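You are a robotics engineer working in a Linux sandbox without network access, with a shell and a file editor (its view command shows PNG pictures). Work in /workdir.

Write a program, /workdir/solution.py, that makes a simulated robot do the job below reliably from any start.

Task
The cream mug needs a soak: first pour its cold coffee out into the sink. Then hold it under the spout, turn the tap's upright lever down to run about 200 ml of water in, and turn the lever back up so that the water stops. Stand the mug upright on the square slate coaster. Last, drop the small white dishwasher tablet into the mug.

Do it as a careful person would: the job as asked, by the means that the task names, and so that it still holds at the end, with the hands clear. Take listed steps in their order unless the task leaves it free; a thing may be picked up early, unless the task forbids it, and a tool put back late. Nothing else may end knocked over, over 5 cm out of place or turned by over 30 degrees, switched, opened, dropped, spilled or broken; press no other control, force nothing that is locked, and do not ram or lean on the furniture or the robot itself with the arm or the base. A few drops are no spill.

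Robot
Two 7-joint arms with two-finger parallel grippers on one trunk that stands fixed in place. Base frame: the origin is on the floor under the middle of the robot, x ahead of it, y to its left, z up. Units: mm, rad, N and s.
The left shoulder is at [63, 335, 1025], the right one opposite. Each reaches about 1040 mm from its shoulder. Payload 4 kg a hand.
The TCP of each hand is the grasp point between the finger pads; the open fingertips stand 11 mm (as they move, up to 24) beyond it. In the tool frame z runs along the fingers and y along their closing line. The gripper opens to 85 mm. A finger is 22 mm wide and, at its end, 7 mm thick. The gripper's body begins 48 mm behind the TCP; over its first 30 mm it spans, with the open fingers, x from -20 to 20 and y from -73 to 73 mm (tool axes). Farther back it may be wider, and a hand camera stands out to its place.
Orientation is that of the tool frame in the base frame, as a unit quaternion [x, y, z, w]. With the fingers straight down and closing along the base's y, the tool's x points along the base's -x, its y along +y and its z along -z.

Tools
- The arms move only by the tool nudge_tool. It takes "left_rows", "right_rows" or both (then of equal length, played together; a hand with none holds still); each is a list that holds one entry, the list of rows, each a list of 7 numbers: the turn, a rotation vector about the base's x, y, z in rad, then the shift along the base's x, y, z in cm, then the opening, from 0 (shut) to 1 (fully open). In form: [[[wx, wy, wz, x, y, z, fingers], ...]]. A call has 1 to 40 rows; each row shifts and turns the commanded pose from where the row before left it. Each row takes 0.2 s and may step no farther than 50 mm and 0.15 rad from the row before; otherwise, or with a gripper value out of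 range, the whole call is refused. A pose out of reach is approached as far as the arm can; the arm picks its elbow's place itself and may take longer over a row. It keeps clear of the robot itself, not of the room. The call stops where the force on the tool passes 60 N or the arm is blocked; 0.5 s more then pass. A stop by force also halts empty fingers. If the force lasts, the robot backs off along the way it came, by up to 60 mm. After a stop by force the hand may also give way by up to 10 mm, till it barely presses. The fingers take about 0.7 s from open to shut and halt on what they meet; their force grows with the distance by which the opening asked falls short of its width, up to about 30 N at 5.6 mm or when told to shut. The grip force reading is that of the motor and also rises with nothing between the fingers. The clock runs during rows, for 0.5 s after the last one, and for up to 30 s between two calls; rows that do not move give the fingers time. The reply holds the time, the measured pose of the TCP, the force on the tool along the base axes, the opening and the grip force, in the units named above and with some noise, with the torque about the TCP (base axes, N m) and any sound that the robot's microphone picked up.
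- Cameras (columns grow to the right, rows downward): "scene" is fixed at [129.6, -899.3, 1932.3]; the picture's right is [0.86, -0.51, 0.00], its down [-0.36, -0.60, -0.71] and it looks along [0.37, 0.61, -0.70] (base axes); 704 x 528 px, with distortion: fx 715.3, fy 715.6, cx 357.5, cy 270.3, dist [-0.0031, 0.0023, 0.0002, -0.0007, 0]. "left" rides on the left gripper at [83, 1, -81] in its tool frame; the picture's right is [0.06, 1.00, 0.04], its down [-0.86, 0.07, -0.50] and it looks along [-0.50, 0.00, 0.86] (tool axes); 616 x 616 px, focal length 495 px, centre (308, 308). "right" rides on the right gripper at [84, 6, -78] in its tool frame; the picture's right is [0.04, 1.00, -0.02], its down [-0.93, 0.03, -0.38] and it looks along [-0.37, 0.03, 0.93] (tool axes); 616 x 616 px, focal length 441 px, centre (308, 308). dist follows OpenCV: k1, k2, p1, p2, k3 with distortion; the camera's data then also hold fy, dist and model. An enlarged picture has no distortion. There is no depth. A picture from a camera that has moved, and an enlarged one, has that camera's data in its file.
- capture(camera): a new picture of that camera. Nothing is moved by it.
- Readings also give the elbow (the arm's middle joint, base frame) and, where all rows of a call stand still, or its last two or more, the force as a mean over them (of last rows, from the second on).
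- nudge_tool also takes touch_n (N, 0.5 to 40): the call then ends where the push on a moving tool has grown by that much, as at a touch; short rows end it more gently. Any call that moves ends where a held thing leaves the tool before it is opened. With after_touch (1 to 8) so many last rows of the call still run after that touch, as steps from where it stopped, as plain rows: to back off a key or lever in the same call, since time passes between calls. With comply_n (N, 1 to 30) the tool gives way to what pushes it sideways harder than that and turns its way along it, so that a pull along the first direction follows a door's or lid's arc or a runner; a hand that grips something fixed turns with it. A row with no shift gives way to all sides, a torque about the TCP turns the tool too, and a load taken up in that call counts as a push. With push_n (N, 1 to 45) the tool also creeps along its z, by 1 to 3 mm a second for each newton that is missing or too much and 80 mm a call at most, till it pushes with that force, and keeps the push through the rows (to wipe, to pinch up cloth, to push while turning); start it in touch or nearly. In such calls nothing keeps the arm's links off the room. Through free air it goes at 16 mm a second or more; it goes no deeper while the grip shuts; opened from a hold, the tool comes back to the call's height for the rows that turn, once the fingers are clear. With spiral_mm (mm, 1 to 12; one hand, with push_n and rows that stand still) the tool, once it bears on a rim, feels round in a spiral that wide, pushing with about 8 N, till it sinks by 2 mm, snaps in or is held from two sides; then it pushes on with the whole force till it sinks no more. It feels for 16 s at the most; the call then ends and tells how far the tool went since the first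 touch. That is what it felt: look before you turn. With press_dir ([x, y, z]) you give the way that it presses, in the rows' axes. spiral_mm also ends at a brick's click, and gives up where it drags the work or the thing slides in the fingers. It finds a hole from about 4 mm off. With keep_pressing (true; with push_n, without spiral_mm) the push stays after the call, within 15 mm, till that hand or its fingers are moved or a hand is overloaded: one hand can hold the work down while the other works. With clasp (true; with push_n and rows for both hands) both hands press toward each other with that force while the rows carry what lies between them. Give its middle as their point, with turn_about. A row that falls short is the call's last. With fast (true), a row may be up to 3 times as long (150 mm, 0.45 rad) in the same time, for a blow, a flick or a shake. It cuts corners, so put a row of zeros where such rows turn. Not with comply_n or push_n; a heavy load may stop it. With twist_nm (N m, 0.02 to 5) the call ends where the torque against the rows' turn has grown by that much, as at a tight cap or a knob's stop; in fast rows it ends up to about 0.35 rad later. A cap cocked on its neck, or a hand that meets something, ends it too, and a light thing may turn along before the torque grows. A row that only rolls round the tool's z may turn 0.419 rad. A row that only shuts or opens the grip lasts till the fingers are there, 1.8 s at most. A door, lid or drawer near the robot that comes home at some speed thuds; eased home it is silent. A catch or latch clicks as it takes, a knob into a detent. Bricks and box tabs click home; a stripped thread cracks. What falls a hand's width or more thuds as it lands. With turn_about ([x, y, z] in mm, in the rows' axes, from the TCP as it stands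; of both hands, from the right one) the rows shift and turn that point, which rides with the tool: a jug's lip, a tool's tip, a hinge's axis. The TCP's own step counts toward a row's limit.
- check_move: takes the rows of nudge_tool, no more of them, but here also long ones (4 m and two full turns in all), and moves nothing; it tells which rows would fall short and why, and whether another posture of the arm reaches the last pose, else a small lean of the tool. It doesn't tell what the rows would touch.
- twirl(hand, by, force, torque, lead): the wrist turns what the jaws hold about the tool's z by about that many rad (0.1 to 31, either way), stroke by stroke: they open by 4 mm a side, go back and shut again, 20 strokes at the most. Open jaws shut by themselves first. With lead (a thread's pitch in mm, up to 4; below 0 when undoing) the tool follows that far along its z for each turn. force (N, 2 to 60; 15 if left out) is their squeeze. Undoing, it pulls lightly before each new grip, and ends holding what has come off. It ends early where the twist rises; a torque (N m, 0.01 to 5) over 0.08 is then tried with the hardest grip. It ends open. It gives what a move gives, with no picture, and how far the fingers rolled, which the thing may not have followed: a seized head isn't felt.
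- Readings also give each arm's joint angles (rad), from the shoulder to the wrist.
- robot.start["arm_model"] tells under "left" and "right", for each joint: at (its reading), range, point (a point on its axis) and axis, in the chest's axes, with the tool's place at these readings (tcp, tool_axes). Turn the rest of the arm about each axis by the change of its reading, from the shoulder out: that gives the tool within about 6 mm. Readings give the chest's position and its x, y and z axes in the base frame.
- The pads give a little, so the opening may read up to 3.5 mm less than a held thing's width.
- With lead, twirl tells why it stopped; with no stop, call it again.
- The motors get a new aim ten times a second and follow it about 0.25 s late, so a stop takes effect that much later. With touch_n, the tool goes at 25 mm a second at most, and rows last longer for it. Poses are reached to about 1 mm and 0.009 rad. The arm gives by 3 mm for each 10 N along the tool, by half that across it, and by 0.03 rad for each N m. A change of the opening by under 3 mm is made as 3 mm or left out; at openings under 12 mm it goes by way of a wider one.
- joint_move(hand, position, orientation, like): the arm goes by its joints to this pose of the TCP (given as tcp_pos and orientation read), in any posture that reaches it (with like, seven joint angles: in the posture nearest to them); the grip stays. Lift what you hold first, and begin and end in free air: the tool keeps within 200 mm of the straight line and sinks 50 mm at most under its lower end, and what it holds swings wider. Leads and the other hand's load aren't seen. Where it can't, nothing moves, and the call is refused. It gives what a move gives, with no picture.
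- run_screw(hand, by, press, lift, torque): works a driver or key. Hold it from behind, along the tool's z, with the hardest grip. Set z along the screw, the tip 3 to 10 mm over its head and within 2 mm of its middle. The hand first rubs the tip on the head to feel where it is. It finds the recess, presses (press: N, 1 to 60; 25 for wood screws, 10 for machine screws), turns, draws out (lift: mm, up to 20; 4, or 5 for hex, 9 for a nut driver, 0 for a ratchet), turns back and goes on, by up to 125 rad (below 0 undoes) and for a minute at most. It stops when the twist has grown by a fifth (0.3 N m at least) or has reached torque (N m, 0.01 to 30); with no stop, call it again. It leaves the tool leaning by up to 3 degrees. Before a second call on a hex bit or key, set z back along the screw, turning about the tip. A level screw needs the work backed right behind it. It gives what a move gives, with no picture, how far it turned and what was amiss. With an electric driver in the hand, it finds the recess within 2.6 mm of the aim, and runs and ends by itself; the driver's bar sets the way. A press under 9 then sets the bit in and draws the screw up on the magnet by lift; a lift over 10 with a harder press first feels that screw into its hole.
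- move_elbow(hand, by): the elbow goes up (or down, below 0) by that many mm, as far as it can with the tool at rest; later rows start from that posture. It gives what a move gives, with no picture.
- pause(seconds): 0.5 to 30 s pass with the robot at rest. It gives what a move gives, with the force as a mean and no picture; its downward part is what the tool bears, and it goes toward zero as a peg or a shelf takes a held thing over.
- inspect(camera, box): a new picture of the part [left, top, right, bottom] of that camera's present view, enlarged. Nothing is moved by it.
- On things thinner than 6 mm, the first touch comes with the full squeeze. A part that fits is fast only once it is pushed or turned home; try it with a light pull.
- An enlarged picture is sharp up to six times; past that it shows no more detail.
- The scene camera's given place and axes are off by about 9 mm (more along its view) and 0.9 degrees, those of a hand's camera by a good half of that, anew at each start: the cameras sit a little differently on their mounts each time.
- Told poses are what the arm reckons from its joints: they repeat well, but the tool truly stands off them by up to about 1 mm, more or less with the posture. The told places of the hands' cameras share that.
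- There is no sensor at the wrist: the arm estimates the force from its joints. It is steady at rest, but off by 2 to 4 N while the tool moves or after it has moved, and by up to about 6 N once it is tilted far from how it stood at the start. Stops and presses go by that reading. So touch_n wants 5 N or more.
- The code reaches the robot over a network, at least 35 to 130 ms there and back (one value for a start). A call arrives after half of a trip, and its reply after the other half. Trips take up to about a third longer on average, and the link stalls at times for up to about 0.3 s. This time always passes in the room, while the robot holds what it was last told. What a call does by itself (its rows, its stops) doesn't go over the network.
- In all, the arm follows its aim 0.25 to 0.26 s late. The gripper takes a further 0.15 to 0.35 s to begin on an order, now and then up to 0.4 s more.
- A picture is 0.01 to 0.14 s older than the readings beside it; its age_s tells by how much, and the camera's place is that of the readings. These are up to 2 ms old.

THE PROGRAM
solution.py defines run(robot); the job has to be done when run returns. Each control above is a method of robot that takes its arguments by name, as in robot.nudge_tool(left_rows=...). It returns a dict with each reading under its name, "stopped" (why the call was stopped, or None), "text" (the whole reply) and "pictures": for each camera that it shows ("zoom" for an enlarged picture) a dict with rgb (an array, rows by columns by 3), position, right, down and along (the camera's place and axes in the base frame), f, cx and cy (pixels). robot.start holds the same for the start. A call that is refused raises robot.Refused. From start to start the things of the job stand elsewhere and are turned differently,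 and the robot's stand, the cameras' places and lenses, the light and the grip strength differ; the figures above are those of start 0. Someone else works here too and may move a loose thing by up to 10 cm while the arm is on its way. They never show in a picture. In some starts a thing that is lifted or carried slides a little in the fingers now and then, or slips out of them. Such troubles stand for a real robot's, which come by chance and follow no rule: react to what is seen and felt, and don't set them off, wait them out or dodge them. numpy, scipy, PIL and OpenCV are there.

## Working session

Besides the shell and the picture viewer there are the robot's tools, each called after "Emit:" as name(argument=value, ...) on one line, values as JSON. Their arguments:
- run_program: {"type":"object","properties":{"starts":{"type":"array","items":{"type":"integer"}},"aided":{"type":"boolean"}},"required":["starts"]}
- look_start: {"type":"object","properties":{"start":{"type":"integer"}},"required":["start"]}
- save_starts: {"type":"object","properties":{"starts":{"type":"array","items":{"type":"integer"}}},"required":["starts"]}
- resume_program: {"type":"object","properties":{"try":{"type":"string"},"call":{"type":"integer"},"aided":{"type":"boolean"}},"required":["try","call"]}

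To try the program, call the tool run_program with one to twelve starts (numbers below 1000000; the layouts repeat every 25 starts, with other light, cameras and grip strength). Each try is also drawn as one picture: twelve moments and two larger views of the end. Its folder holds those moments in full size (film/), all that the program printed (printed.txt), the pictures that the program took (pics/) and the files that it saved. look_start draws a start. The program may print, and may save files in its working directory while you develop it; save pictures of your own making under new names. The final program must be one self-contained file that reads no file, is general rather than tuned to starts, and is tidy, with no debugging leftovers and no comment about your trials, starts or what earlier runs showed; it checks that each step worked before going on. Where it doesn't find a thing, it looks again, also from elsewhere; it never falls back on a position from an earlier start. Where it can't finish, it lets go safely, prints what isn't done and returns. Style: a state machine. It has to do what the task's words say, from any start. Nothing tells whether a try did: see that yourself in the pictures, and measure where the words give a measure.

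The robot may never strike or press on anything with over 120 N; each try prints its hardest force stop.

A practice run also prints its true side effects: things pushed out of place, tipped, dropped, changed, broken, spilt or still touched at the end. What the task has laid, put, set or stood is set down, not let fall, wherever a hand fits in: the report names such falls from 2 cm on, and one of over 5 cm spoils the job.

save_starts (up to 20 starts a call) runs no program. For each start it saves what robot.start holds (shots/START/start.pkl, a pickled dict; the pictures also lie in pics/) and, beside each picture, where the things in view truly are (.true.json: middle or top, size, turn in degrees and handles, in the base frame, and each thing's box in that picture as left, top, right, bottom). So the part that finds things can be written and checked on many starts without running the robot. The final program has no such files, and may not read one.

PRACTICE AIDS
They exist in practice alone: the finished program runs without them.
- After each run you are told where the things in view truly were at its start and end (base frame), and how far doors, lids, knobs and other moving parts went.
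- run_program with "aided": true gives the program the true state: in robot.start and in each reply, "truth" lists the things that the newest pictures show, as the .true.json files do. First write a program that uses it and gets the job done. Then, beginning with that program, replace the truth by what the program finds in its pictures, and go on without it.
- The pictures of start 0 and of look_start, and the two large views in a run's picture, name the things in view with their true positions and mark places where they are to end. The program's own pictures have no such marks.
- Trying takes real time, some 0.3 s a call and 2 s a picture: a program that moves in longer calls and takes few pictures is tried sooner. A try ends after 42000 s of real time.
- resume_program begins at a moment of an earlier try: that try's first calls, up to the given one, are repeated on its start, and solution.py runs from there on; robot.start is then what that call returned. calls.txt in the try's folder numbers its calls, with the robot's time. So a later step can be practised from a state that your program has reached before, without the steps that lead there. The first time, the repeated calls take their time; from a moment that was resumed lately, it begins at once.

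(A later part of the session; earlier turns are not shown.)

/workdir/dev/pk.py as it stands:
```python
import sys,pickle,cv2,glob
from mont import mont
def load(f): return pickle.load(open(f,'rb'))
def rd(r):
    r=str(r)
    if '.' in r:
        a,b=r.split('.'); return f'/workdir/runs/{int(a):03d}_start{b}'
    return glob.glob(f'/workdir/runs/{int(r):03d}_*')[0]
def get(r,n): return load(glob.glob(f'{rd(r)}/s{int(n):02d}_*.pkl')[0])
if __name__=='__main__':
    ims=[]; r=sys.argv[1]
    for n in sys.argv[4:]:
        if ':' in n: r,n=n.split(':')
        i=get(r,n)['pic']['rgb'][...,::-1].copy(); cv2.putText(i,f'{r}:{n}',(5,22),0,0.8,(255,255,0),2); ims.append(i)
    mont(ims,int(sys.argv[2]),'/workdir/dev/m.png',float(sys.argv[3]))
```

```bash
cd /workdir/runs/028_start172 && cat log.txt | cut -c1-220 | head -230; ls | head -100 | tr '\n' ' '
```

```text
   0.0 s  SURVEY
               . snap 1 scene survey-spot_sink
               . snap 2 left survey-spot_sink
               . snap 3 scene survey
            to a viewpoint: left #0/10 at [-201.  204.  368.] az -40 pitch 30 err 1.3 q [-0.2 -0.1  0.   1.8 -1.   0.9  1.4]
               . snap 4 left survey-look_at
            to a viewpoint: left #0/10 at [-275.   73.  368.] az -10 pitch 30 err 1.3 q [-0.8 -0.5 -1.   1.9 -0.5  0.6  0. ]
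               . snap 5 left survey-look_at
               . snap 6 scene survey
            to a viewpoint: right #0/10 at [-202. -162.  381.] az 41 pitch 30 err 0.5 q [-0.1 -0.1 -0.1  1.8 -0.9  0.8  1.2]
               . snap 7 right survey-look_at
            to a viewpoint: right #0/10 at [-255.  -34.  381.] az 11 pitch 30 err 0.5 q [-0.9 -0.4 -1.3  1.7 -0.1  0.6 -0.3]
               . snap 8 right survey-look_at
               . snap 9 scene survey
               . fits [(np.float64(-6.8), -1, 4.21), (np.float64(-3.6), 4, 4.61), (np.float64(-2.9), 0, 4.63), (np.float64(-0.3), 5, 5.87), (np.float64(0.6), -1, 6.33), (np.float64(0.6), -1, 6.33), (np.float64(2.6), -5, 
               . kitchen [0.81, 0.83, 0.79, 0.8, 0.86, 0.86, 0.83, 0.85] [ 6.6 10.4 -1.2 -0.   0.   3.7  2.2 -1.3 -0.   0.   0.  -0.9  2.4  2.6  0.   0.  -0. ]
            to a viewpoint: right #0/20 at [-174. -389.  343.] az 15 pitch 40 err 0.7 q [-0.4 -0.  -0.1  1.7 -0.6  0.8  0.8]
               . snap 10 right survey-scan-look_at
            to a viewpoint: right #0/20 at [-209. -327.  348.] az 2 pitch 60 err 0.2 q [-0.2  0.1 -0.3  1.4  0.   1.2 -0.1]
               . snap 11 right survey-scan-look_at
            to a viewpoint: right #0/20 at [-174. -514.  366.] az -18 pitch 50 err 0.3 q [-0.4  0.1 -0.1  1.4  0.   1.  -0.1]
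               . snap 12 right survey-scan-look_at
               . mug False [(40, 0.85, array([-163., -554.,    1.])), (-8, 0.13, array([-325.,  -32.,    0.]))]
               . tablet False [(-2, 0.57, array([-182., -320.,   36.])), (-7, 0.37, array([-188., -318.,   16.])), (-11, 0.38, array([-185., -315.,   26.])), (-19, 0.38, array([ 237., -231.,   36.]))]
               . coaster False [(22, 1.0, array([ 154., -368.,    6.])), (5, 0.69, array([ 228., -664.,    6.])), (3, 0.68, array([ 227., -664.,    6.]))]
  64.3 s  PICK_MUG
            to the mug: right #0/12 at [-204. -544.  228.] az -11 pitch 75 err 2.0 q [-0.5  0.3 -0.1  1.3 -0.   1.2  0.2]
               . snap 13 right pick_mug-see_mug
               . mug True [(17, 0.87, array([-162., -553.,    0.])), (-16, 0.04, array([-131., -530.,    0.]))]
               . snap 14 right pick_mug-see_mug
               . mug True [(7, 0.58, array([-165., -552.,   -2.])), (-12, 0.15, array([-149., -573.,    1.]))]
               . snap 15 right pick_mug-watch_hold
               . inside 0.87 0.84 [-2.4  0.2  1.8] [-0.5  0.5] 78 0.66
               . snap 16 right pick_mug-watch_hold
               . inside 0.87 0.84 [-0.1 -0.  -0.3] [-0.1  0.1] 79 0.67
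               . snap 17 right pick_mug-watch_hold
               . inside 0.85 0.84 [0.3 0.3 0.2] [-0.   0.1] 80 0.67
  92.4 s  CARRY_MUG
               . snap 18 right carry_mug-watch_hold
               . inside 0.85 0.84 [ 0.1 -0.1 -0.6] [0.2 0.1] 81 0.65
  92.4 s  SET_DOWN
               . snap 19 scene set_down-notice_moves
               . coaster True [(14, 1.0, array([ 156., -349.,    6.])), (-7, 0.34, array([ 135., -376.,    6.])), (-14, 0.1, array([ 187., -393.,    6.]))]
               . tablet False [(16, 0.71, array([-188., -308.,   16.])), (5, 0.51, array([-185., -302.,   26.])), (5, 0.4, array([ 214., -602.,   26.])), (4, 0.3, array([ 210., -602.,   36.]))]
            to stand the mug down: right #0/25 at [-250. -404.  128.] az 39 pitch 76 err 1.0 q [-0.5  0.3 -0.4  1.7 -0.1  1.   0.9]
               . snap 20 right set_down-stand_mug-watch_hold
               . inside 0.87 0.87 [-0.8 -0.4  0.4] [ 0.3 -0.2] 77 0.95
               . snap 21 right set_down-stand_mug-notice_moves
               . snap 22 scene set_down-stand_mug-notice_moves
               . coaster True [(14, 1.0, array([ 156., -349.,    6.])), (-6, 0.37, array([ 133., -378.,    6.])), (-10, 0.23, array([ 139., -348.,    6.]))]
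               . tablet True [(-2, 0.72, array([-188., -308.,   16.])), (-2, 0.71, array([-188., -308.,   16.])), (-6, 0.52, array([-186., -300.,   26.])), (-6, 0.51, array([-186., -300.,   26.]))]
            !! 111.2 nudge_tool stopped in row 10 (right hand): the force on the tool changed by as much as was asked; the commanded pose now lies on the row's line, as far along as the tool got
               . snap 23 right set_down-see_mug
               . mug True [(7, 0.58, array([-249., -404.,   -1.])), (-12, 0.14, array([-241., -374.,    0.]))]
 114.2 s  PICK_MUG
            to the mug: left #0/12 at [-248. -256.  157.] az -91 pitch 20 err 0.7 q [ 0.2  0.8 -0.6  1.5 -1.3  0.6  2.1]
               . snap 24 left pick_mug-see_mug
               . mug True [(33, 0.89, array([-245., -402.,    1.])), (-18, 0.22, array([-251., -432.,   -0.]))]
               . snap 25 left pick_mug-see_mug
               . mug True [(32, 0.89, array([-245., -401.,    2.])), (-21, 0.17, array([-236., -424.,    2.]))]
               . snap 26 left pick_mug-watch_hold
               . inside 0.92 0.92 [0.7 0.4 2.1] [-0.1 -0.5] 80 1.35
               . snap 27 left pick_mug-watch_hold
               . inside 0.92 0.92 [ 0.3 -0.1  0.5] [-0.1 -0.1] 80 1.35
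               . snap 28 left pick_mug-watch_hold
               . inside 0.92 0.92 [-0.2 -0.1  0. ] [-0.2 -0.1] 80 1.35
 142.1 s  CARRY_MUG
               . snap 29 left carry_mug-watch_hold
               . inside 0.92 0.92 [ 0.  -0.  -0.1] [ 0.3 -0. ] 80 1.31
 142.1 s  POUR
            over the bowl: left #0/40 at [-50. -40.  66.] az -44 pitch 19 err 1.3 q [ 0.5  0.8  0.3  1.9 -2.5  0.9  2.6]
               . snap 30 left pour-watch_hold
               . inside 0.91 0.92 [-1.8  0.2 -1.7] [-0.7 -0.9] 78 0.97
               . snap 31 left pour-watch_hold
               . inside 0.92 0.64 [  1.   -0.2 -10.2] [0.5 4.1] 4 -0.03
 182.0 s  CARRY_MUG
               . snap 32 left carry_mug-watch_hold
               . inside 0.92 0.63 [-0.2  0.2  0.4] [ 0. -0.] 4 -0.02
 182.0 s  FILL
            under the spout: left #0/28 at [30.  2. 41.] az -13 pitch 22 err 1.5 q [ 1.1  1.1  1.1  1.7 -2.8  0.6  1.9]
               . snap 33 left fill-watch_hold
               . inside 0.91 0.73 [-0.1  0.5 -0.5] [-0.3  0. ] 5 -0.02
          the mug holds 0 ml
            to the lever: right #0/13 at [ 116. -174.  198.] az 43 pitch 0 err 0.8 q [-0.6  1.5 -1.5  1.3  0.   0.   1.4]
               . snap 34 right fill-take_lever
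               . snap 35 right fill-take_lever
               . snap 36 left fill-watch_hold
               . inside 0.9 0.72 [-0.3 -0.3  0.1] [-0.  -0.1] 7 -0.02
            swing t 233.0 aim 11.0 angle 5.3 F [24.3 -5.5  1.5] w 12.1
            swing t 234.0 aim 20.7 angle 13.5 F [ 24.6 -10.4   3. ] w 11.5
               . snap 37 left fill-run_water-watch_hold
               . inside 0.91 0.8 [ 0.4  0.3 -0.3] [0.1 0.2] 19 0.11
               . snap 38 left fill-run_water-watch_hold
               . inside 0.9 0.79 [ 0.1 -0.2  0.1] [-0.   0.2] 67 0.21
            swing t 241.6 aim -5.2 angle 2.9 F [-35.    1.8   0.7] w 10.8
            swing t 242.4 aim -8.2 angle -0.1 F [-34.3   0.    0.3] w 11.2
            swing t 243.2 aim -9.3 angle -0.3 F [-37.8  -1.2   1.2] w 11.2
            swing t 244.0 aim -10.2 angle -0.3 F [-41.1  -2.3   1.3] w 11.2
            swing t 244.8 aim -11.0 angle -0.3 F [-42.1  -2.7   0.9] w 11.2
            swing t 245.6 aim -11.7 angle -0.3 F [-44.5  -5.2   1.9] w 11.2
            swing t 246.4 aim -12.2 angle -0.3 F [-44.1  -5.1   2.4] w 11.2
            swing t 247.2 aim -12.8 angle -0.4 F [-43.8  -5.6   2.7] w 11.2
            swing t 247.9 aim -13.5 angle -0.4 F [-45.2  -7.    2.4] w 11.2
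            swing t 248.9 ease aim 0 angle -0.1 F [-20.8  -2.8   1.6] w 11.2
            flow 121 swept 1.691
               . snap 39 left fill-watch_hold
               . inside 0.92 0.81 [ 0.1 -0.2  0.2] [ 0.1 -0.3] 191 0.2
          the mug holds 191 ml
               . snap 40 right fill-leave_lever
               . lever turn 0.0
               . snap 41 left fill-watch_hold
               . inside 0.92 0.81 [ 0.1  0.1 -0.2] [ 0.1 -0. ] 191 0.19
 254.5 s  CARRY_MUG
               . snap 42 left carry_mug-watch_hold
               . inside 0.92 0.81 [ 0.1  0.1 -0.1] [-0. -0.] 191 0.19
 254.5 s  SET_DOWN
               . snap 43 scene set_down-notice_moves
               . coaster True [(14, 1.0, array([ 156., -349.,    6.])), (-7, 0.34, array([ 134., -377.,    6.])), (-11, 0.2, array([ 139., -348.,    6.]))]
               . tablet True [(18, 0.71, array([-188., -308.,   16.])), (18, 0.71, array([-188., -308.,   16.])), (7, 0.54, array([-185., -302.,   26.])), (7, 0.53, array([-186., -302.,   26.]))]
            to stand the mug down: left #0/25 at [ -68. -268.  130.] az -21 pitch 22 err 1.0 q [ 1.4  1.   0.9  1.3 -2.5 -0.1  1.7]
               . snap 44 left set_down-stand_mug-watch_hold
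               . inside 0.93 0.77 [-0.3 -0.2 -5. ] [-0.4 -0.4] 190 0.25
               . snap 45 left set_down-stand_mug-notice_moves
               . snap 46 scene set_down-stand_mug-notice_moves
               . coaster True [(4, 0.98, array([ 157., -350.,    6.])), (-16, 0.3, array([ 121., -391.,    6.])), (-22, 0.22, array([ 180., -348.,    6.]))]
               . tablet True [(6, 0.42, array([-188., -304.,   36.])), (5, 0.49, array([-188., -309.,   16.])), (2, 0.4, array([-191., -307.,   26.]))]
               . tablet False [(6, 0.4, array([-192., -308.,   36.])), (2, 0.47, array([-188., -309.,   16.])), (-1, 0.19, array([-192., -312.,   26.])), (-8, 0.33, array([ 253., -235.,   36.]))]
            !! 300.5 nudge_tool stopped in row 10 (left hand): the force on the tool changed by as much as was asked; the commanded pose now lies on the row's line, as far along as the tool got
               . snap 47 left set_down-see_mug
               . mug True [(32, 0.89, array([ -64., -271.,    1.])), (-16, 0.21, array([ -94., -247.,   -0.]))]
 303.5 s  PICK_MUG
            to the mug: right #0/12 at [-202. -219.  158.] az -21 pitch 20 err 0.5 q [ 0.2  0.6 -0.8  2.2  1.8  1.5 -2.5]
               . snap 48 right pick_mug-see_mug
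               . mug True [(30, 0.85, array([ -65., -270.,    1.])), (-20, 0.18, array([ -53., -244.,   -0.]))]
               . snap 49 right pick_mug-see_mug
               . mug True [(28, 0.84, array([ -65., -270.,    1.])), (-18, 0.17, array([ -95., -245.,    0.]))]
               . snap 50 right pick_mug-watch_hold
               . inside 0.87 0.7 [ 0.6 -0.2  2. ] [-0.  -0.5] 191 0.18
               . snap 51 right pick_mug-watch_hold
               . inside 0.88 0.71 [0.1 0.2 0.1] [-0.1  0.1] 191 0.19
               . snap 52 right pick_mug-watch_hold
               . inside 0.87 0.71 [-0.2  0.3 -0. ] [ 0.  -0.1] 190 0.22
 348.9 s  CARRY_MUG
               . snap 53 right carry_mug-watch_hold
               . inside 0.88 0.72 [ 0.1 -0.  -0.4] [-0.  0.] 191 0.21
 348.9 s  SET_DOWN
               . snap 54 scene set_down-notice_moves
               . coaster True [(14, 1.0, array([ 156., -349.,    6.])), (-6, 0.36, array([ 133., -378.,    6.])), (-11, 0.22, array([ 138., -348.,    6.]))]
               . tablet True []
               . tablet False [(5, 0.35, array([ 209., -601.,   36.])), (5, 0.38, array([ 214., -602.,   26.])), (-1, 0.38, array([ 243., -234.,   36.])), (-2, 0.36, array([ 248., -246.,   16.]))]
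            to stand the mug down: right #0/9 at [ 152. -369.  123.] az -1 pitch 19 err 1.8 q [-0.3  0.9 -0.5  1.5 -0.4 -0.4  0.8]
               . snap 55 right set_down-stand_mug-watch_hold
               . inside 0.88 0.68 [ 0.2 -0.2 -6.4] [ 0.1 -0.6] 155 0.17
               . snap 56 right set_down-stand_mug-notice_moves
               . snap 57 scene set_down-stand_mug-notice_moves
               . coaster True [(9, 0.96, array([ 155., -349.,    6.])), (-3, 0.36, array([ 180., -399.,    6.])), (-6, 0.26, array([ 121., -393.,    6.]))]
               . tablet True [(11, 0.58, array([-188., -307.,   16.])), (10, 0.57, array([-189., -307.,   16.])), (2, 0.45, array([-186., -301.,   26.])), (2, 0.44, array([-186., -301.,   26.]))]
            !! 378.5 nudge_tool stopped in row 10 (right hand): the force on the tool changed by as much as was asked; the commanded pose now lies on the row's line, as far along as the tool got
 381.7 s  CHECK_MUG
            to a viewpoint: right #0/20 at [  64. -359.  194.] az -1 pitch 40 err 0.3 q [ 0.4  0.6  0.6  1.4 -0.8  0.4  0.6]
               . snap 58 right check_mug-look_at
               . mug True [(28, 0.85, array([ 155., -368.,    6.])), (-6, 0.36, array([ 140., -373.,    6.]))]
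               . coaster True [(7, 0.91, array([ 153., -368.,    6.])), (0, 0.05, array([ 178., -369.,    6.])), (-7, 0.2, array([ 131., -396.,    6.]))]
               . inside 0.86 0.58 [ 0.4 -0.1  1.2] [-0. -0.] 156 0.2
 386.0 s  PICK_TABLET
            to the tablet: right #0/16 at [-187. -307.  182.] az 41 pitch 90 err 0.8 q [ 0.4  0.5  0.5  1.2 -0.3  1.5  0.8]
               . snap 59 right pick_tablet
               . tablet True [(15, 0.71, array([-190., -325.,   16.])), (2, 0.45, array([-189., -326.,   36.])), (1, 0.38, array([-190., -319.,   16.])), (0, 0.39, array([-182., -319.,   36.]))]
          the tablet is not where it was seen before
 390.1 s  PICK_TABLET
            to the tablet: right #0/16 at [-190. -325.  181.] az 42 pitch 90 err 0.4 q [ 0.4  0.5  0.5  1.2 -0.2  1.5  0.9]
               . snap 60 right pick_tablet
               . tablet True [(15, 0.72, array([-189., -326.,   16.])), (15, 0.71, array([-189., -326.,   16.])), (2, 0.45, array([-180., -317.,   36.])), (2, 0.44, array([-181., -319.,   36.]))]
               . snap 61 right pick_tablet
               . tablet True [(11, 0.61, array([-189., -326.,   16.])), (11, 0.61, array([-189., -325.,   16.])), (4, 0.49, array([-186., -325.,   36.])), (4, 0.48, array([-187., -324.,   36.]))]
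 403.1 s  DROP_TABLET
            over the mug: right #0/10 at [ 144. -369.  157.] az -1 pitch 55 err 1.1 q [ 0.2  0.9  0.6  0.6 -0.6  1.   0.2]
               . snap 62 right drop_tablet-see_mug
               . snap 63 scene drop_tablet-see_mug
               . mug True [(14, 0.75, array([ 160., -352.,    7.])), (-20, 0.29, array([ 186., -403.,    6.]))]
          the mug is not where it was seen before
 412.8 s  DROP_TABLET
            over the mug: right #0/10 at [ 149. -352.  158.] az 0 pitch 55 err 0.6 q [ 0.2  1.   0.6  0.6 -0.6  1.1  0.2]
               . snap 64 right drop_tablet-see_mug
               . snap 65 scene drop_tablet-see_mug
               . mug True [(15, 0.77, array([ 159., -352.,    6.])), (-6, 0.52, array([ 154., -369.,    7.]))]
 423.0 s  CHECK_MUG
            to a viewpoint: right #0/20 at [  69. -343.  194.] az 0 pitch 40 err 0.7 q [ 0.3  0.6  0.5  1.4 -0.7  0.4  0.5]
               . snap 66 right check_mug-look_at
               . mug True [(28, 0.85, array([ 155., -362.,    7.])), (-5, 0.38, array([ 135., -367.,    5.]))]
               . coaster True [(6, 0.91, array([ 153., -368.,    6.])), (0, 0.27, array([ 175., -371.,    6.])), (0, 0.21, array([ 172., -371.,    6.]))]
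               . inside 0.87 0.64 [ 0.4 -0.1  1.5] [ 0. -0.] 176 0.24
The job is done.
               . kitchen [743.9  26.8 884.9] 0.5219516895397517 0.9748188534332015
calls.txt film film.png log.txt pics printed.txt s01_scene_survey-spot_sink.pkl s02_left_survey-spot_sink.pkl s03_scene_survey.pkl s04_left_survey-look_at.pkl s05_left_survey-look_at.pkl s06_scene_survey.pkl s07_right_survey-look_at.pkl s08_right_survey-look_at.pkl s09_scene_survey.pkl s10_right_survey-scan-look_at.pkl s11_right_survey-scan-look_at.pkl s12_right_survey-scan-look_at.pkl s13_right_pick_mug-see_mug.pkl s14_right_pick_mug-see_mug.pkl s15_right_pick_mug-watch_hold.pkl s16_right_pick_mug-watch_hold.pkl s17_right_pick_mug-watch_hold.pkl s18_right_carry_mug-watch_hold.pkl s19_scene_set_down-notice_moves.pkl s20_right_set_down-stand_mug-watch_hold.pkl s21_right_set_down-stand_mug-notice_moves.pkl s22_scene_set_down-stand_mug-notice_moves.pkl s23_right_set_down-see_mug.pkl s24_left_pick_mug-see_mug.pkl s25_left_pick_mug-see_mug.pkl s26_left_pick_mug-watch_hold.pkl s27_left_pick_mug-watch_hold.pkl s28_left_pick_mug-watch_hold.pkl s29_left_carry_mug-watch_hold.pkl s30_left_pour-watch_hold.pkl s31_left_pour-watch_hold.pkl s32_left_carry_mug-watch_hold.pkl s33_left_fill-watch_hold.pkl s34_right_fill-take_lever.pkl s35_right_fill-take_lever.pkl s36_left_fill-watch_hold.pkl s37_left_fill-run_water-watch_hold.pkl s38_left_fill-run_water-watch_hold.pkl s39_left_fill-watch_hold.pkl s40_right_fill-leave_lever.pkl s41_left_fill-watch_hold.pkl s42_left_carry_mug-watch_hold.pkl s43_scene_set_down-notice_moves.pkl s44_left_set_down-stand_mug-watch_hold.pkl s45_left_set_down-stand_mug-notice_moves.pkl s46_scene_set_down-stand_mug-notice_moves.pkl s47_left_set_down-see_mug.pkl s48_right_pick_mug-see_mug.pkl s49_right_pick_mug-see_mug.pkl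 s50_right_pick_mug-watch_hold.pkl s51_right_pick_mug-watch_hold.pkl s52_right_pick_mug-watch_hold.pkl s53_right_carry_mug-watch_hold.pkl s54_scene_set_down-notice_moves.pkl s55_right_set_down-stand_mug-watch_hold.pkl s56_right_set_down-stand_mug-notice_moves.pkl s57_scene_set_down-stand_mug-notice_moves.pkl s58_right_check_mug-look_at.pkl s59_right_pick_tablet.pkl s60_right_pick_tablet.pkl s61_right_pick_tablet.pkl s62_right_drop_tablet-see_mug.pkl s63_scene_drop_tablet-see_mug.pkl s64_right_drop_tablet-see_mug.pkl s65_scene_drop_tablet-see_mug.pkl s66_right_check_mug-look_at.pkl solution.py start.pkl 
```

View /workdir/runs/028_start172/film.png

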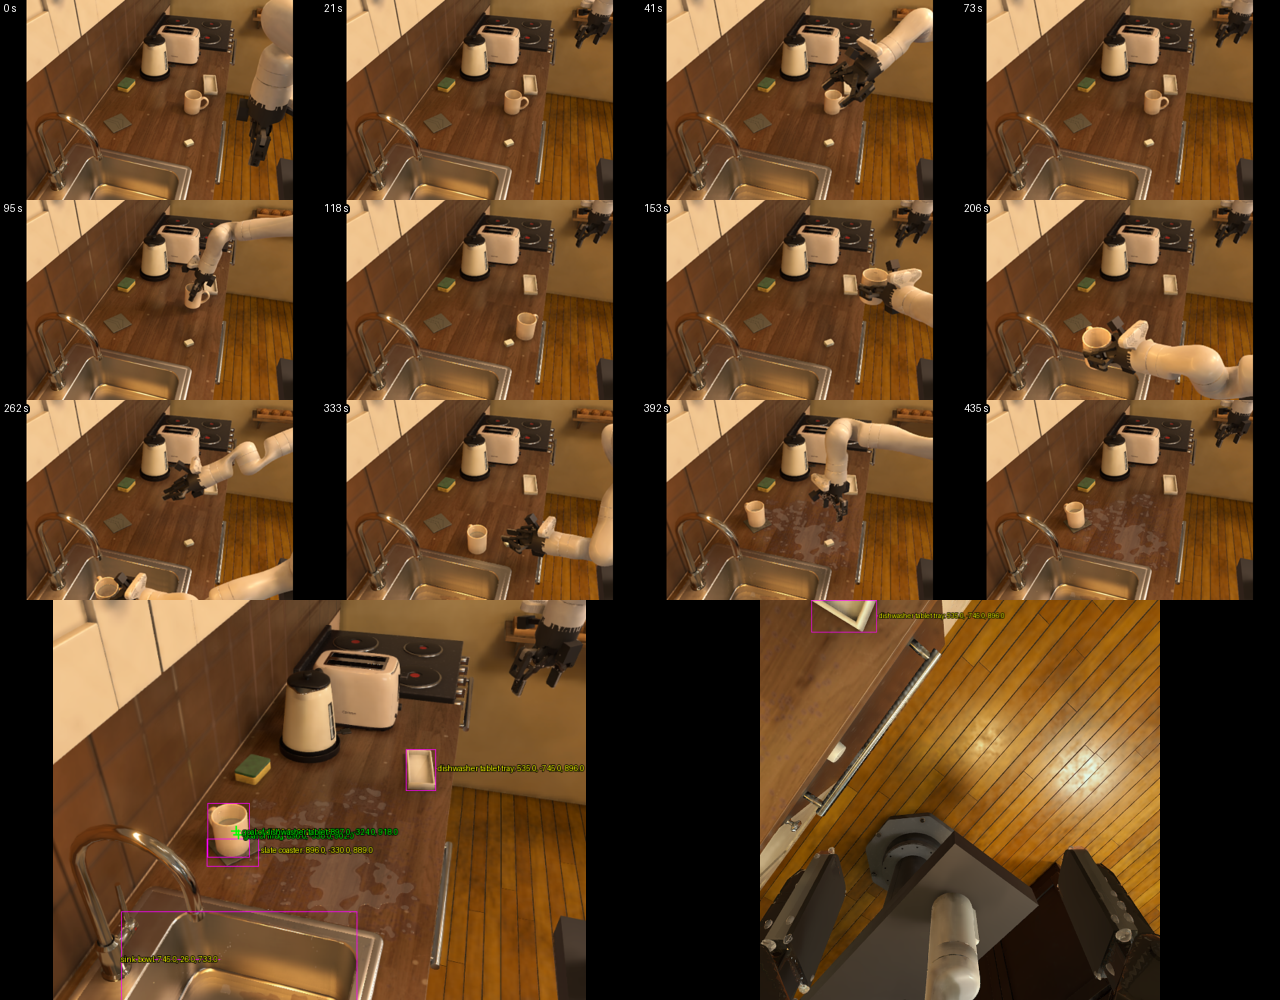

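```bash
cd /workdir/runs/028_start172 && awk '{print}' calls.txt | cut -c1-260 | sed -n 112,150p
```

```text
112 255.8 s capture
113 262.1 s nudge_tool
114 267.1 s nudge_tool
115 281.3 s joint_move
116 281.4 s capture
117 291.3 s nudge_tool
118 291.4 s capture
119 292.4 s capture
120 292.5 s capture
121 295.2 s nudge_tool
122 297.8 s nudge_tool
123 300.5 s nudge_tool
124 301.7 s nudge_tool
125 303.5 s nudge_tool
126 303.6 s capture
127 310.9 s nudge_tool
128 324.6 s joint_move
129 332.7 s nudge_tool
130 334.3 s nudge_tool
131 334.4 s capture
132 336.7 s nudge_tool
133 336.8 s capture
134 338.3 s nudge_tool
135 342.1 s nudge_tool
136 343.8 s nudge_tool
137 343.9 s capture
138 346.3 s nudge_tool
139 346.4 s capture
140 348.9 s nudge_tool
141 348.9 s capture
142 349.9 s capture
143 350.8 s capture
144 358.7 s nudge_tool
145 363.8 s nudge_tool
146 370.1 s nudge_tool
147 370.2 s capture
148 371.1 s capture
149 371.2 s capture
150 373.3 s nudge_tool
```

```bash
cd /workdir/dev && cat p2_arm.py
```

```text
# ------------------------------------------------------------------------------------ the arms

def hand_balls(opening):
    """Balls (x, y, z, radius) in the tool frame that cover the hand, but for its fingertips."""
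    half = opening / 2
    paired = [(0, half + 7, -12, 12), (0, half + 20, -36, 15), (0, 57, -66, 16), (0, 50, -86, 16),
              (0, 26, -78, 23), (62, 32, -150, 22)]
    single = [(0, 0, -70, 24), (0, 0, -120, 39), (0, 0, -155, 40), (0, 0, -190, 40), (0, 0, -228, 40),
              (0, 0, -266, 46), (-39, 0, -97, 18), (-39, 0, -111, 18), (83, 0, -97, 23), (55, 0, -112, 13),
              (62, 0, -150, 22)]
    return np.array(paired + [(x, -y, z, r) for x, y, z, r in paired] + single, float)


def placed(pose, balls):
    """Balls of the tool frame, taken to the base frame for any array of poses."""
    centres = from_tool(pose, balls[:, :3])
    return np.concatenate([centres, np.broadcast_to(balls[:, 3:], centres.shape[:-1] + (1,))], -1)


@dataclass
class Load:
    balls: np.ndarray   # in the tool frame
    mass: float         # kg, at the most


NO_LOAD = Load(np.zeros((0, 4)), 0.0)


class Link:
    """The connection to the robot; keeps the newest readings."""

    def __init__(self, robot):
        self.robot = robot
        self.readings = dict(robot.start)

    def call(self, control, **arguments):
        try:
            reply = getattr(self.robot, control)(**arguments)
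        except self.robot.Refused as refusal:
            raise Setback(f"{control} was refused: {refusal}") from refusal
        self.readings.update(reply)
        return reply

    @property
    def clock(self):
        return self.readings["time_s"]


class Arm:
    """One arm: its kinematics, the planning of its paths, and their execution."""
    UPPER, FORE, HAND = 420.8, 314.4, 309.5
    BORNE = (4.97, 2.99, 1.03)      # kg that weigh on the end of each of these links
    STRENGTH = 3340.0               # kg mm that the shoulder holds up without sagging
    BRISK, SMOOTH, SLOW = (42.0, 0.13), (24.0, 0.08), (10.0, 0.05)      # most shift and turn in a row

    def __init__(self, link, name):
        self.link, self.name = link, name
        self.side = 1 if name == "left" else -1
        model = link.readings["arm_model"][name]
        chest, axes = np.array(link.readings["chest position"]), np.array(link.readings["chest axes"])
        self.model_angles = np.array(model["at"])
        self.low, self.high = np.array(model["range"]).T
        self.joint_points = chest + np.array(model["point"]) @ axes
        self.joint_axes = unit(np.array(model["axis"]) @ axes)
        self.model_tcp = chest + np.array(model["tcp"]) @ axes
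        self.model_tool = (np.array(model["tool_axes"]) @ axes).T
        self.shoulder = np.append(self.joint_points[0, :2], self.joint_points[1, 2])
        self.attitude = np.array([azimuth_of(self.axes[:, 0] + self.axes[:, 2]), np.arcsin(-self.axes[2, 2]), 0.0])
        self.grip = 1.0
        self.load = NO_LOAD

    def reading(self, what):
        return np.array(self.link.readings[f"{self.name}_{what}"], float)

    @property
    def tcp(self):
        return self.reading("tcp_pos")

    @property
    def axes(self):
        return np.clip(Rotation.from_quat(self.reading("orientation")).as_matrix(), -1, 1)

    @property
    def pose(self):
        return np.append(self.tcp, self.attitude)

    @property
    def opening(self):
        return float(self.reading("opening"))

    def bearing(self, position):
        return azimuth_of(position[..., :3] - self.shoulder)

    # Kinematics

    def forward(self, angles):
        """TCP, tool axes, and each joint's point and axis."""
        turn, shift, points, axes = np.eye(3), np.zeros(3), [], []
        for point, axis, change in zip(self.joint_points, self.joint_axes, angles - self.model_angles):
            points.append(turn @ point + shift)
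            axes.append(turn @ axis)
            turn = turn @ rotation(axis * change)
            shift = points[-1] - turn @ point
        return turn @ self.model_tcp + shift, turn @ self.model_tool, np.array(points), np.array(axes)

    @staticmethod
    def jacobian(tcp, points, axes):
        return np.vstack([np.cross(axes, tcp - points).T, 300 * axes.T])

    def inverse(self, angles, pose, rounds=12):
        """The least change of the joints that gives the pose, as the arm's controller makes it.

        Returns the angles, the elbow's place and the remaining error.
        """
        wanted = tool_axes(pose)
        for _ in range(rounds):
            tcp, tool, points, axes = self.forward(angles)
            error = np.append(pose[:3] - tcp, 300 * turn_between(tool, wanted))
            if norm(error) < 0.3:
                break
            jacobian = self.jacobian(tcp, points, axes)
            step = jacobian.T @ np.linalg.solve(jacobian @ jacobian.T + 40 * np.eye(6), error)
            angles = np.clip(angles + step * min(1, 0.3 / np.abs(step).max()), self.low + 0.03, self.high - 0.03)
        return angles, points[3], norm(error)

    def high_elbow(self, poses):
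        """The highest place of the elbow, and the wrist's place, for any array of poses."""
        wrist = poses[..., :3] - self.HAND * tool_axes(poses)[..., 2]
        span = norm(wrist - self.shoulder)[..., None]
        along = (wrist - self.shoulder) / span
        out = np.clip((self.UPPER ** 2 - self.FORE ** 2 + span ** 2) / (2 * span), -self.UPPER, self.UPPER)
        rise = np.sqrt(self.UPPER ** 2 - out ** 2) * unit(UP - along * along[..., 2:])
        return self.shoulder + out * along + rise, wrist

    def moment(self, poses, elbows, mass):
        """What the shoulder joint has to hold up, in kg mm."""
        wrist = poses[..., :3] - self.HAND * tool_axes(poses)[..., 2]
        links = (elbows - self.shoulder, wrist - elbows, poses[..., :3] - wrist)
        arms = sum((borne + mass) * link[..., :2] for borne, link in zip(self.BORNE, links))
        return (arms * unit(links[0][..., :2])).sum(-1)

    def overload(self, poses, mass):
        return self.moment(poses, self.high_elbow(poses)[0], mass) - self.STRENGTH

    def drawn_in(self, pose, mass):
        """The pose, brought as far toward the shoulder as that needs to hold the mass with the elbow high."""
        poses = moved(np.tile(pose, (16, 1)), -8 * np.arange(16)[:, None] * heading(self.bearing(pose)))
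        return poses[np.argmin(np.maximum(self.overload(poses, mass), 0))]

    def easy_posture(self, pose):
        """Joint angles for the pose with the elbow high and the wrist unwound."""
        elbow, wrist = self.high_elbow(pose)
        bearing = self.bearing(wrist)
        leans = [np.arctan2(v @ heading(bearing), v[2])
                 for v in (elbow - self.shoulder, wrist - elbow, pose[:3] - wrist)]
        swing = bearing * np.sign(self.joint_axes[0, 2])
        seed = np.array([swing, leans[0], 0, leans[1] - leans[0], 0, wrap(leans[2] - leans[1]), 0])
        return self.inverse(seed, pose, 40)[0]

    def straight_wrist_pose(self, bearing, pitch, lean):
        """A pose with the hand in line with the forearm: there the wrist unwinds without tilting the hand."""
        elbow = self.shoulder + self.UPPER * (np.sin(lean) * heading(bearing) + np.cos(lean) * UP)
        return moved(make_pose(elbow, bearing, pitch), back=-self.FORE - self.HAND)

    def balls(self, poses, elbows, opening, load):
        """Balls that cover the arm, its hand and its load."""
        wrist = poses[..., :3] - self.HAND * tool_axes(poses)[..., 2]
        limbs = [(wrist + share * (elbows - wrist), radius)
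                 for share, radius in ((0, 58), (0.2, 48), (0.4, 44), (0.6, 46), (0.8, 52), (1, 66))]
        limbs += [(elbows + share * (self.shoulder - elbows), 56) for share in (0.2, 0.4, 0.6, 0.8)]
        limbs += [(elbows + side * unit(np.cross(elbows - self.shoulder, wrist - elbows)), 52) for side in (-48, 48)]
        limbs = np.stack([np.concatenate([c, np.full(c.shape[:-1] + (1,), r)], -1) for c, r in limbs], -2)
        return np.concatenate([placed(poses, np.vstack([hand_balls(opening), load.balls])), limbs], -2)

    def present_balls(self):
        return self.balls(self.pose, self.reading("elbow"), self.opening, self.load)

    def planned_balls(self, poses, opening=FULL_OPENING, load=NO_LOAD):
        return self.balls(poses, self.high_elbow(poses)[0], opening, load)

    def strain(self, poses, obstacles, opening=FULL_OPENING, load=NO_LOAD, braced=False):
        """A cost for each pose: 0 if easy, more near the arm's limits or obstacles, inf beyond them."""
        elbow, wrist = self.high_elbow(poses)
        offset = wrist - self.shoulder
        slack = self.UPPER + self.FORE - norm(offset)
        near = np.minimum(norm(offset) - 270, norm(offset[..., :2]) - 130)
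        bend = np.arccos(np.clip((unit(wrist - elbow) * unit(poses[..., :3] - wrist)).sum(-1), -1, 1))
        twist = np.abs(wrap(poses[..., 3] - self.bearing(wrist)))
        able = ((slack > 1.5) & (near > 0) & (bend < 110 * DEG) & (twist < 150 * DEG)
                & (np.abs(self.bearing(wrist)) < 125 * DEG) & (norm(wrist[..., :2]) > 220))
        overload = self.moment(poses, elbow, load.mass) - self.STRENGTH
        able &= overload < (260 if braced else 10)
        gap = np.full(slack.shape, -1.0)
        gap[able] = obstacles.gap(self.balls(poses[able], elbow[able], opening, load))
        cost = (0.5 * np.exp(-np.maximum(slack, 0) / 15) + 0.4 * np.exp(-np.maximum(near, 0) / 50)
                + np.exp(-np.maximum(gap, 0) / 12) + 0.4 * (bend / (110 * DEG)) ** 4 + 0.06 * twist ** 2
                + np.maximum(overload, 0) / 40)
        return np.where(gap > 3, cost, np.inf)

    # Paths: a path is a list of legs, a leg an array with the pose after each row

    def between(self, start, end, swing, shares):
        """Poses part way along the straight line, or with swing along a curve that circles the shoulder."""
        ends = np.array([start, end])
        ends[:, 3] = self.bearing(ends) + wrap(ends[:, 3] - self.bearing(ends))
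        poses = ends[0] + shares[:, None] * (ends[1] - ends[0])
        if swing:
            radius = np.interp(shares, (0, 1), norm(ends[:, :2] - self.shoulder[:2]))
            bearing = np.interp(shares, (0, 1), self.bearing(ends))
            poses[:, :2] = (self.shoulder + radius[:, None] * heading(bearing))[:, :2]
        return poses

    def leg(self, start, end, pace, swing=False):
        """The rows of one move, eased in and out."""
        probe = self.between(start, end, swing, np.linspace(0, 1, 11))
        axes = tool_axes(probe)
        rows = 10 * max(norm(np.diff(probe[:, :3], axis=0)).max() / pace[0],
                        norm(turn_between(axes[:-1], axes[1:])).max() / pace[1])
        count = int(np.ceil(rows)) + (2 if rows > 0.7 else 1)
        speed = np.minimum(np.minimum(np.arange(1, count + 1), np.arange(count, 0, -1)), 3)
        return self.between(start, end, swing, np.cumsum(speed) / speed.sum())

    def straight(self, poses, pace, start=None):
        poses = [self.pose if start is None else start, *poses]
        return [self.leg(a, b, pace) for a, b in zip(poses, poses[1:])]

    def rehearse(self, poses, reserve=0.0):
        """The elbow's place and the largest joint step for each of the poses, or None if the arm can't follow.

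        The reserve is the angle that the rolling joints are to keep from their stops.
        """
        angles, course = self.reading("joint angles"), []
        most = np.maximum(np.abs(angles) + 0.08, self.high[0] - reserve)
        for pose in poses:
            after, elbow, error = self.inverse(angles, pose)
            step, angles = np.abs(after - angles).max(), after
            if error > 2.5 or step > 0.7 or np.any(np.abs(angles) > most):
                return None
            course.append([*elbow, step])
        return np.array(course)

    def gaps(self, poses, obstacles, elbows):
        return obstacles.gap(self.balls(poses, elbows, max(self.opening, self.grip * FULL_OPENING), self.load))

    def is_clear(self, poses, obstacles, elbows=None, open_end=False):
        """For any array of paths: whether they keep off all things, as far as their ends allow."""
        high, wrist = self.high_elbow(poses)
        gap = self.gaps(poses, obstacles, high if elbows is None else elbows)
        way = np.cumsum(norm(np.diff(poses[..., :3], axis=-2, prepend=poses[..., :1, :3])), -1)
        wanted = np.minimum(obstacles.margin, gap[..., :1] + way / 10)
        if not open_end:
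            wanted = np.minimum(wanted, gap[..., -1:] + (way[..., -1:] - way) / 10)
        overload = self.overload(poses, self.load.mass)
        return np.all((gap + 3 > wanted) & (norm(wrist - self.shoulder) < self.UPPER + self.FORE + 2)
                      & (overload < 25 + np.maximum(overload[..., :1] - way, 0)), -1)

    def exits(self, pose, obstacles):
        """A spread of places in free air from which a straight line leads to the pose."""
        turn, rise, length = combinations(np.arange(0, 360, 40) * DEG, np.array([-10, 0, 20, 45, 65, 85]) * DEG,
                                          (70, 150, 250, 360))
        shifts = length[:, None] * (UP * np.sin(rise)[:, None] - heading(pose[3] + turn) * np.cos(rise)[:, None])
        lines = pose + np.linspace(0, 1, 8)[:, None] ** 1.5 * np.pad(shifts, ((0, 0), (0, 3)))[:, None]
        ends = lines[self.is_clear(lines, obstacles, open_end=True), -1]
        ends = ends[np.isfinite(self.strain(ends, obstacles, load=self.load))]
        return np.vstack([pose, np.random.default_rng(0).permutation(ends)[:18]])

    def detours(self, goal, obstacles, pace, thorough):
        """Paths to try: straight, then up and over, or if thorough by way of any exits from both ends."""
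        start = self.pose
        vias = []
        if thorough:
            pairs = sorted(itertools.product(self.exits(start, obstacles), self.exits(goal, obstacles)),
                           key=lambda pair: norm(np.diff([start, *pair, goal], axis=0)[:, :3]).sum())
            vias = [(*pair, swing) for pair in pairs for swing in (False, True)]
            middles = np.array([self.between(*via, np.linspace(0, 1, 9)) for via in vias])
            vias = [via for via, clear in zip(vias, self.is_clear(middles, obstacles)) if clear]
            vias = vias[:10] + vias[10::len(vias) // 30 + 1]
        else:
            yield self.straight([goal], pace)
            for lift, tuck in ((0, 0), (0, 50), (50, 30), (0, 130), (110, 80), (60, 220), (190, 150), (190, 320)):
                height = max(start[2], goal[2]) + lift
                ends = [moved(p, UP * (height - p[2]) - tuck * heading(self.bearing(p))
                              * np.clip(norm(p[:2] - self.shoulder[:2]) / 400 - 1.1, 0, 1)) for p in (start, goal)]
                vias += [(*ends, False), (*ends, True)]
        for out, back, swing in vias:
            yield [self.leg(a, b, pace, round_about)
                   for a, b, round_about in ((start, out, False), (out, back, swing), (back, goal, False))
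                   if norm(a - b) > 1e-3]

    def route(self, goal, obstacles, then=(), pace=BRISK, thorough=False, reserve=0.05):
        """A clear path to the goal, from which the arm can go straight on through `then`; or None."""
        if ball_gap(self.planned_balls(goal, self.opening, self.load), obstacles.balls) < 0:
            return None
        for path in self.detours(goal, obstacles, pace, thorough):
            poses = np.vstack([self.pose, *path])
            if not self.is_clear(poses, obstacles):
                continue
            course = self.rehearse(poses, reserve)
            if course is None or not self.is_clear(poses, obstacles, course[:, :3]):
                continue
            path = self.slowed(path, poses, course, obstacles)
            if self.can_go_on(path, then, obstacles, reserve):
                return path
        return None

    def can_go_on(self, path, then, obstacles, reserve=0.0):
        """Whether, after the path, the arm can go straight on through `then` with its limbs off all things."""
        poses = np.vstack([self.pose, *path])
        onward = np.vstack([poses[-1], *self.straight(then, self.BRISK, poses[-1])])
        course = self.rehearse(np.vstack([poses, onward]), reserve)
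        if course is None:
            return False
        limbs = self.balls(onward, course[len(poses):, :3], 0, NO_LOAD)[:, len(hand_balls(0)):]
        return obstacles.gap(limbs).min() > (3 if path else 0)

    def slowed(self, path, poses, course, obstacles):
        """The path with more rows where it passes near things or a joint turns fast: the arm strays less then."""
        steps = np.diff(poses, axis=0)
        steps[:, 3] = wrap(steps[:, 3])
        room = ndimage.minimum_filter1d(self.gaps(poses, obstacles, course[:, :3]), 3)[1:]
        spin = ndimage.maximum_filter1d(course[:, 3], 3)[1:]
        parts = np.ceil(np.maximum(norm(steps[:, :3]) / np.maximum(0.4 * room, 15), spin / 0.16)).clip(1).astype(int)
        rows = [pose + np.outer(np.arange(1, n + 1) / n, step) for pose, step, n in zip(poses, steps, parts)]
        ends = np.cumsum([len(leg) for leg in path])
        return [np.vstack(rows[end - len(leg):end]) for leg, end in zip(path, ends)]

    # Execution

    def send(self, rows, **options):
        rows = [[*map(float, row), float(self.grip)] for row in rows]
        return self.link.call("nudge_tool", **{f"{self.name}_rows": [rows]}, **options)

    def follow(self, path, aim=None, **options):
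        """Runs a path, from the measured pose or else from the given last aim. Returns why it stopped early."""
        calls = []
        for leg in path:
            for part in np.array_split(leg, -(-len(leg) // 36)):
                if calls and len(calls[-1]) + len(part) <= 36:
                    calls[-1] = np.vstack([calls[-1], part])
                else:
                    calls.append(part)
        for poses in calls:
            position, axes = (self.tcp, self.axes) if aim is None else (aim[:3], tool_axes(aim))
            axes = np.concatenate([axes[None], tool_axes(poses)])
            shifts = np.diff(np.vstack([position, poses[:, :3]]), axis=0)
            rows = np.hstack([turn_between(axes[:-1], axes[1:]), shifts / 10])
            parts = int(max(norm(rows[0, :3]) / 0.145, norm(rows[0, 3:]) / 4.8)) + 1
            stopped = self.send([rows[0] / parts] * parts + list(rows[1:]), **options)["stopped"]
            off = norm(poses[:, :3] - self.tcp) + 200 * norm(turn_between(axes[1:], self.axes))
            self.attitude = poses[np.argmin(off) if stopped else -1, 3:].copy()
            if stopped:
                return stopped
            if aim is None and off[-1] > 20:
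                return "the hand fell short of its aim"
            aim = None if aim is None else poses[-1]
        return None

    def run(self, path, aim=None):
        stopped = self.follow(path, aim)
        if stopped:
            raise Setback(f"the {self.name} arm stopped: {stopped}")

    def go(self, *poses, pace=SMOOTH):
        self.run(self.straight(poses, pace))

    def feel(self, pose, force):
        """Moves slowly toward the pose; returns why it ended early, as at a touch."""
        return self.follow(self.straight([pose], (4.0, 0.03)), touch_n=force)

    def set_opening(self, width):
        self.grip = float(np.clip(width / FULL_OPENING, 0, 1))
        self.send(np.zeros((1, 6)))
        return self.opening

    def open_to(self, width):
        if abs(self.opening - width) > 4:
            self.set_opening(width)

    def elbow_room(self, by):
        """How much of this rise or fall the elbow can make before a rolling joint nears its stop."""
        angles, room = self.reading("joint angles"), 0.0
        most, start = np.maximum(np.abs(angles) + 0.02, self.high[0] - 0.45), self.forward(angles)[2][3, 2]
        for _ in range(60):
            tcp, _, points, axes = self.forward(angles)
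            idle = np.linalg.svd(self.jacobian(tcp, points, axes))[2][-1]
            rise = self.jacobian(points[3], points, axes)[2, :3] @ idle[:3]
            angles, elbow, _ = self.inverse(angles + 0.06 * np.sign(rise * by) * idle, self.pose)
            if abs(room) < abs(by) and np.any(np.abs(angles) > most):
                return room
            room = elbow[2] - start
        return by

    def move_elbow(self, by):
        if abs(by) > 8:
            self.link.call("move_elbow", hand=self.name, by=float(by))

    def raise_elbow(self, tolerance):
        sag = self.high_elbow(self.pose)[0][2] - self.reading("elbow")[2]
        if sag > tolerance:
            self.move_elbow(self.elbow_room(sag))

    def brace(self, lowest):
        """Swings the elbow out sideways, which takes load off the shoulder at a long reach."""
        self.move_elbow(max(self.shoulder[2] + 10, lowest) - self.reading("elbow")[2])

    def unwind(self, pose, most_tilt=np.pi):
        """Goes by the joints to a pose in free air, in its easy posture; returns whether there was a way."""
        angles, posture = self.reading("joint angles"), self.easy_posture(pose)
        level = min(self.forward(between)[1][2] @ self.axes[2] for between in np.linspace(angles, posture, 12))
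        if np.abs(posture - angles).max() < 0.6 and norm(pose[:3] - self.tcp) < 10:
            return True
        if level < np.cos(most_tilt):
            return False
        try:
            reply = self.link.call("joint_move", hand=self.name, position=pose[:3].tolist(), like=posture.tolist(),
                                   orientation=Rotation.from_matrix(tool_axes(pose)).as_quat().tolist())
        except Setback:
            return False
        if reply["stopped"]:
            raise Setback(f"the {self.name} arm stopped: {reply['stopped']}")
        self.attitude = pose[3:].copy()
        return True
```

```bash
cd /workdir/dev && cat ul.py p7_debug.py p8_vdebug.py; cat rs.py | head -60
```

```text
"""lab for unaided debug runs"""
from vl import *
_R={}
def U(r,n=None):
    f=r if n is None else glob.glob(f'{rd(r)}/s{int(n):02d}_*.pkl')[0]
    r=f.split('/')[-2].replace('_start','.').lstrip('0')
    if r not in _R: _R[r]=Replay(r)
    R=_R[r]; d=load(f); R.eyes.errors=d['errors']
    for h,a in R.arms.items(): a.load=Load(d['loads'][h],0)
    p=R.pic(f); j=d['job']; p.arms=R.arms; p.tag=r+':'+p.file.split('_')[0][1:]
    p.k=j['kitchen'] and Kitchen(**j['kitchen']); p.mug=j['mug'] and Mug(**j['mug']); p.coaster=j['coaster'] and Block(**j['coaster']); p.tablet=j['tablet'] and Block(**j['tablet'])
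    if d['hold'] and d['name']!='scene': p.held=(p.mug.scale,p.t+p.R@d['hold'][0],p.R@d['hold'][1],p.R[:,1])
    return p
def ufiles(pat,runs='0[1-9][0-9]_*'):
    return [f for f in sorted(glob.glob(f'/workdir/runs/{runs}/s[0-9]*{pat}.pkl')) if int(f.split('/')[-2][:3])>=14]
def show(ims,cols=3,scale=1.0): mont(ims,cols,'/workdir/dev/m.png',scale)


np.set_printoptions(precision=1,suppress=True,linewidth=200)
_sw=Lever.swing
def _swing(s,aim):
    _sw(s,aim); print(f'            swing t {s.arm.link.clock} aim {aim/DEG:.1f} angle {s.angle/DEG:.1f} F {(s.arm.reading("wrist_force")-s.idle_force)@s.kitchen.axes} w {s.arm.opening}')
Lever.swing=_swing
_rw=Job.run_water
def _run(s,*a,**k):
    r=_rw(s,*a,**k); print(f'            flow {s.flow:.0f} swept {r:.3f}'); return r
Job.run_water=_run
_tr=Job.travel
def _travel(s,o,aim,alone=True):
    o=list(o); t=time.time(); tag=_tr(s,[(a,g,th,(i,tg)) for i,(a,g,th,tg) in enumerate(o)],aim,alone); a=o[tag[0]][0]
    print(f'            {aim}: {a.name} #{tag[0]}/{len(o)} at {s.kitchen.local(a.tcp).round()} az {wrap(a.pose[3]-s.kitchen.yaw)/DEG:.0f} pitch {a.pose[4]/DEG:.0f} err {norm(a.tcp-o[tag[0]][1][:3]):.1f} q {a.reading("joint angles")}')
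    return tag[1]
Job.travel=_travel
_call=Link.call
_seen=set()
def _c(s,control,**k):
    d=_call(s,control,**k)
    for l in d.get('text','').split('\n'):
        if not l.startswith(('left','right','chest','time','taken')) and l and (l not in _seen or 'so far' not in l): _seen.add(l); print('            !!',s.clock,control,l[:200])
    return d
Link.call=_c

_es=Lever.ease
def _ease(s):
    _es(s); print(f'            swing t {s.arm.link.clock} ease aim 0 angle {s.angle/DEG:.1f} F {(s.arm.reading("wrist_force")-s.idle_force)@s.kitchen.axes} w {s.arm.opening}')
Lever.ease=_ease

import pickle, inspect as _inspect, builtins as _b
_log=open('log.txt','w')
def note(*a): _b.print('               .',*a,file=_log,flush=True)
_short=[]
def print(*a):
    t=' '.join(map(str,a)); _b.print(t,file=_log,flush=True)
    if not t.startswith(' '*12): _short.append(t.split(' s  ')[-1].strip())
_sn=Eyes.snap; _n=[0]
def _snap(s,name):
    p=_sn(s,name); tag=[f.function for f in _inspect.stack()[1:8] if f.function[0] not in '<_']
    tag='-'.join(tag[:tag.index('run')][::-1]) if 'run' in tag else 'x'; _n[0]+=1
    note('snap',_n[0],name,tag); J=_J[0]
    def plain(x): return x and dict(vars(x))
    pickle.dump({'name':name,'pic':s.link.readings['pictures'][name],'state':{k:v for k,v in s.link.readings.items() if k not in('pictures','arm_model','text')},
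       'errors':s.errors,'job':{k:plain(getattr(J,k)) for k in ('kitchen','mug','coaster','tablet')},'clutter':J.clutter,'hold':J.hold and (J.hold.rim,J.hold.axis),
       'loads':{h:a.load.balls for h,a in s.arms.items()}},open(f's{_n[0]:02d}_{name}_{tag}.pkl','wb'))
    return p
Eyes.snap=_snap
_J=[]
def run(robot):
    pickle.dump(dict(robot.start),open('start.pkl','wb')); _J.append(Job(robot)); J=_J[0]
    try: J.run()
    finally:
        _b.print(f'{J.link.clock:.0f}s', '; '.join(_short)[-1100:])
        if J.kitchen: note('kitchen',J.kitchen.origin,J.kitchen.yaw/DEG,J.kitchen.scale)
"""resume a debug run's moment in the kinematic mock"""
from mock import *
from pk import load,rd
import glob
def resume(r,n,hand=None,pitch=None,handle=0,contents=Contents.WATER):
    d=load(glob.glob(f'{rd(r)}/s{n:02d}_*.pkl')[0]); st=load(rd(r)+'/start.pkl'); j=d['job']; k=Kitchen(**j['kitchen'])
    _,T=layout(int(r.split('.')[1])%25); m=Mock(st,T); m.k=k
    for h in HANDS: m.q[h]=np.array(d['state'][h+'_joint angles']); m.w[h]=d['state'][h+'_opening']
    J=Job(m); J.link.readings.update(m.rep(0)); J.kitchen=k; J.surveyed=True; J.clutter=d['clutter']; J.contents=contents
    J.mug=j['mug'] and Mug(**j['mug']); J.coaster=j['coaster'] and Block(**j['coaster']); J.tablet=j['tablet'] and Block(**j['tablet'])
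    for h,a in J.arms.items(): a.attitude=m.pose(a.tcp,a.axes)[3:]; a.load=Load(d['loads'][h],contents.value if h==hand else 0); a.grip=0 if h==hand else a.opening/85
    if hand:
        g=list(itertools.product(HANDS,MugPlan.PITCHES)).index((hand,pitch*DEG)); a=J.arms[hand]
        hb=a.load.balls[-4,:3]@tool_axes(make_pose(np.zeros(3),0.,pitch*DEG)).T; handle=azimuth_of(hb-3*heading(0.))
        J.hold=Hold(a,g,int(round(handle/DEG/10))%36,pitch*DEG,handle,*d['hold'])
    return m,J
```

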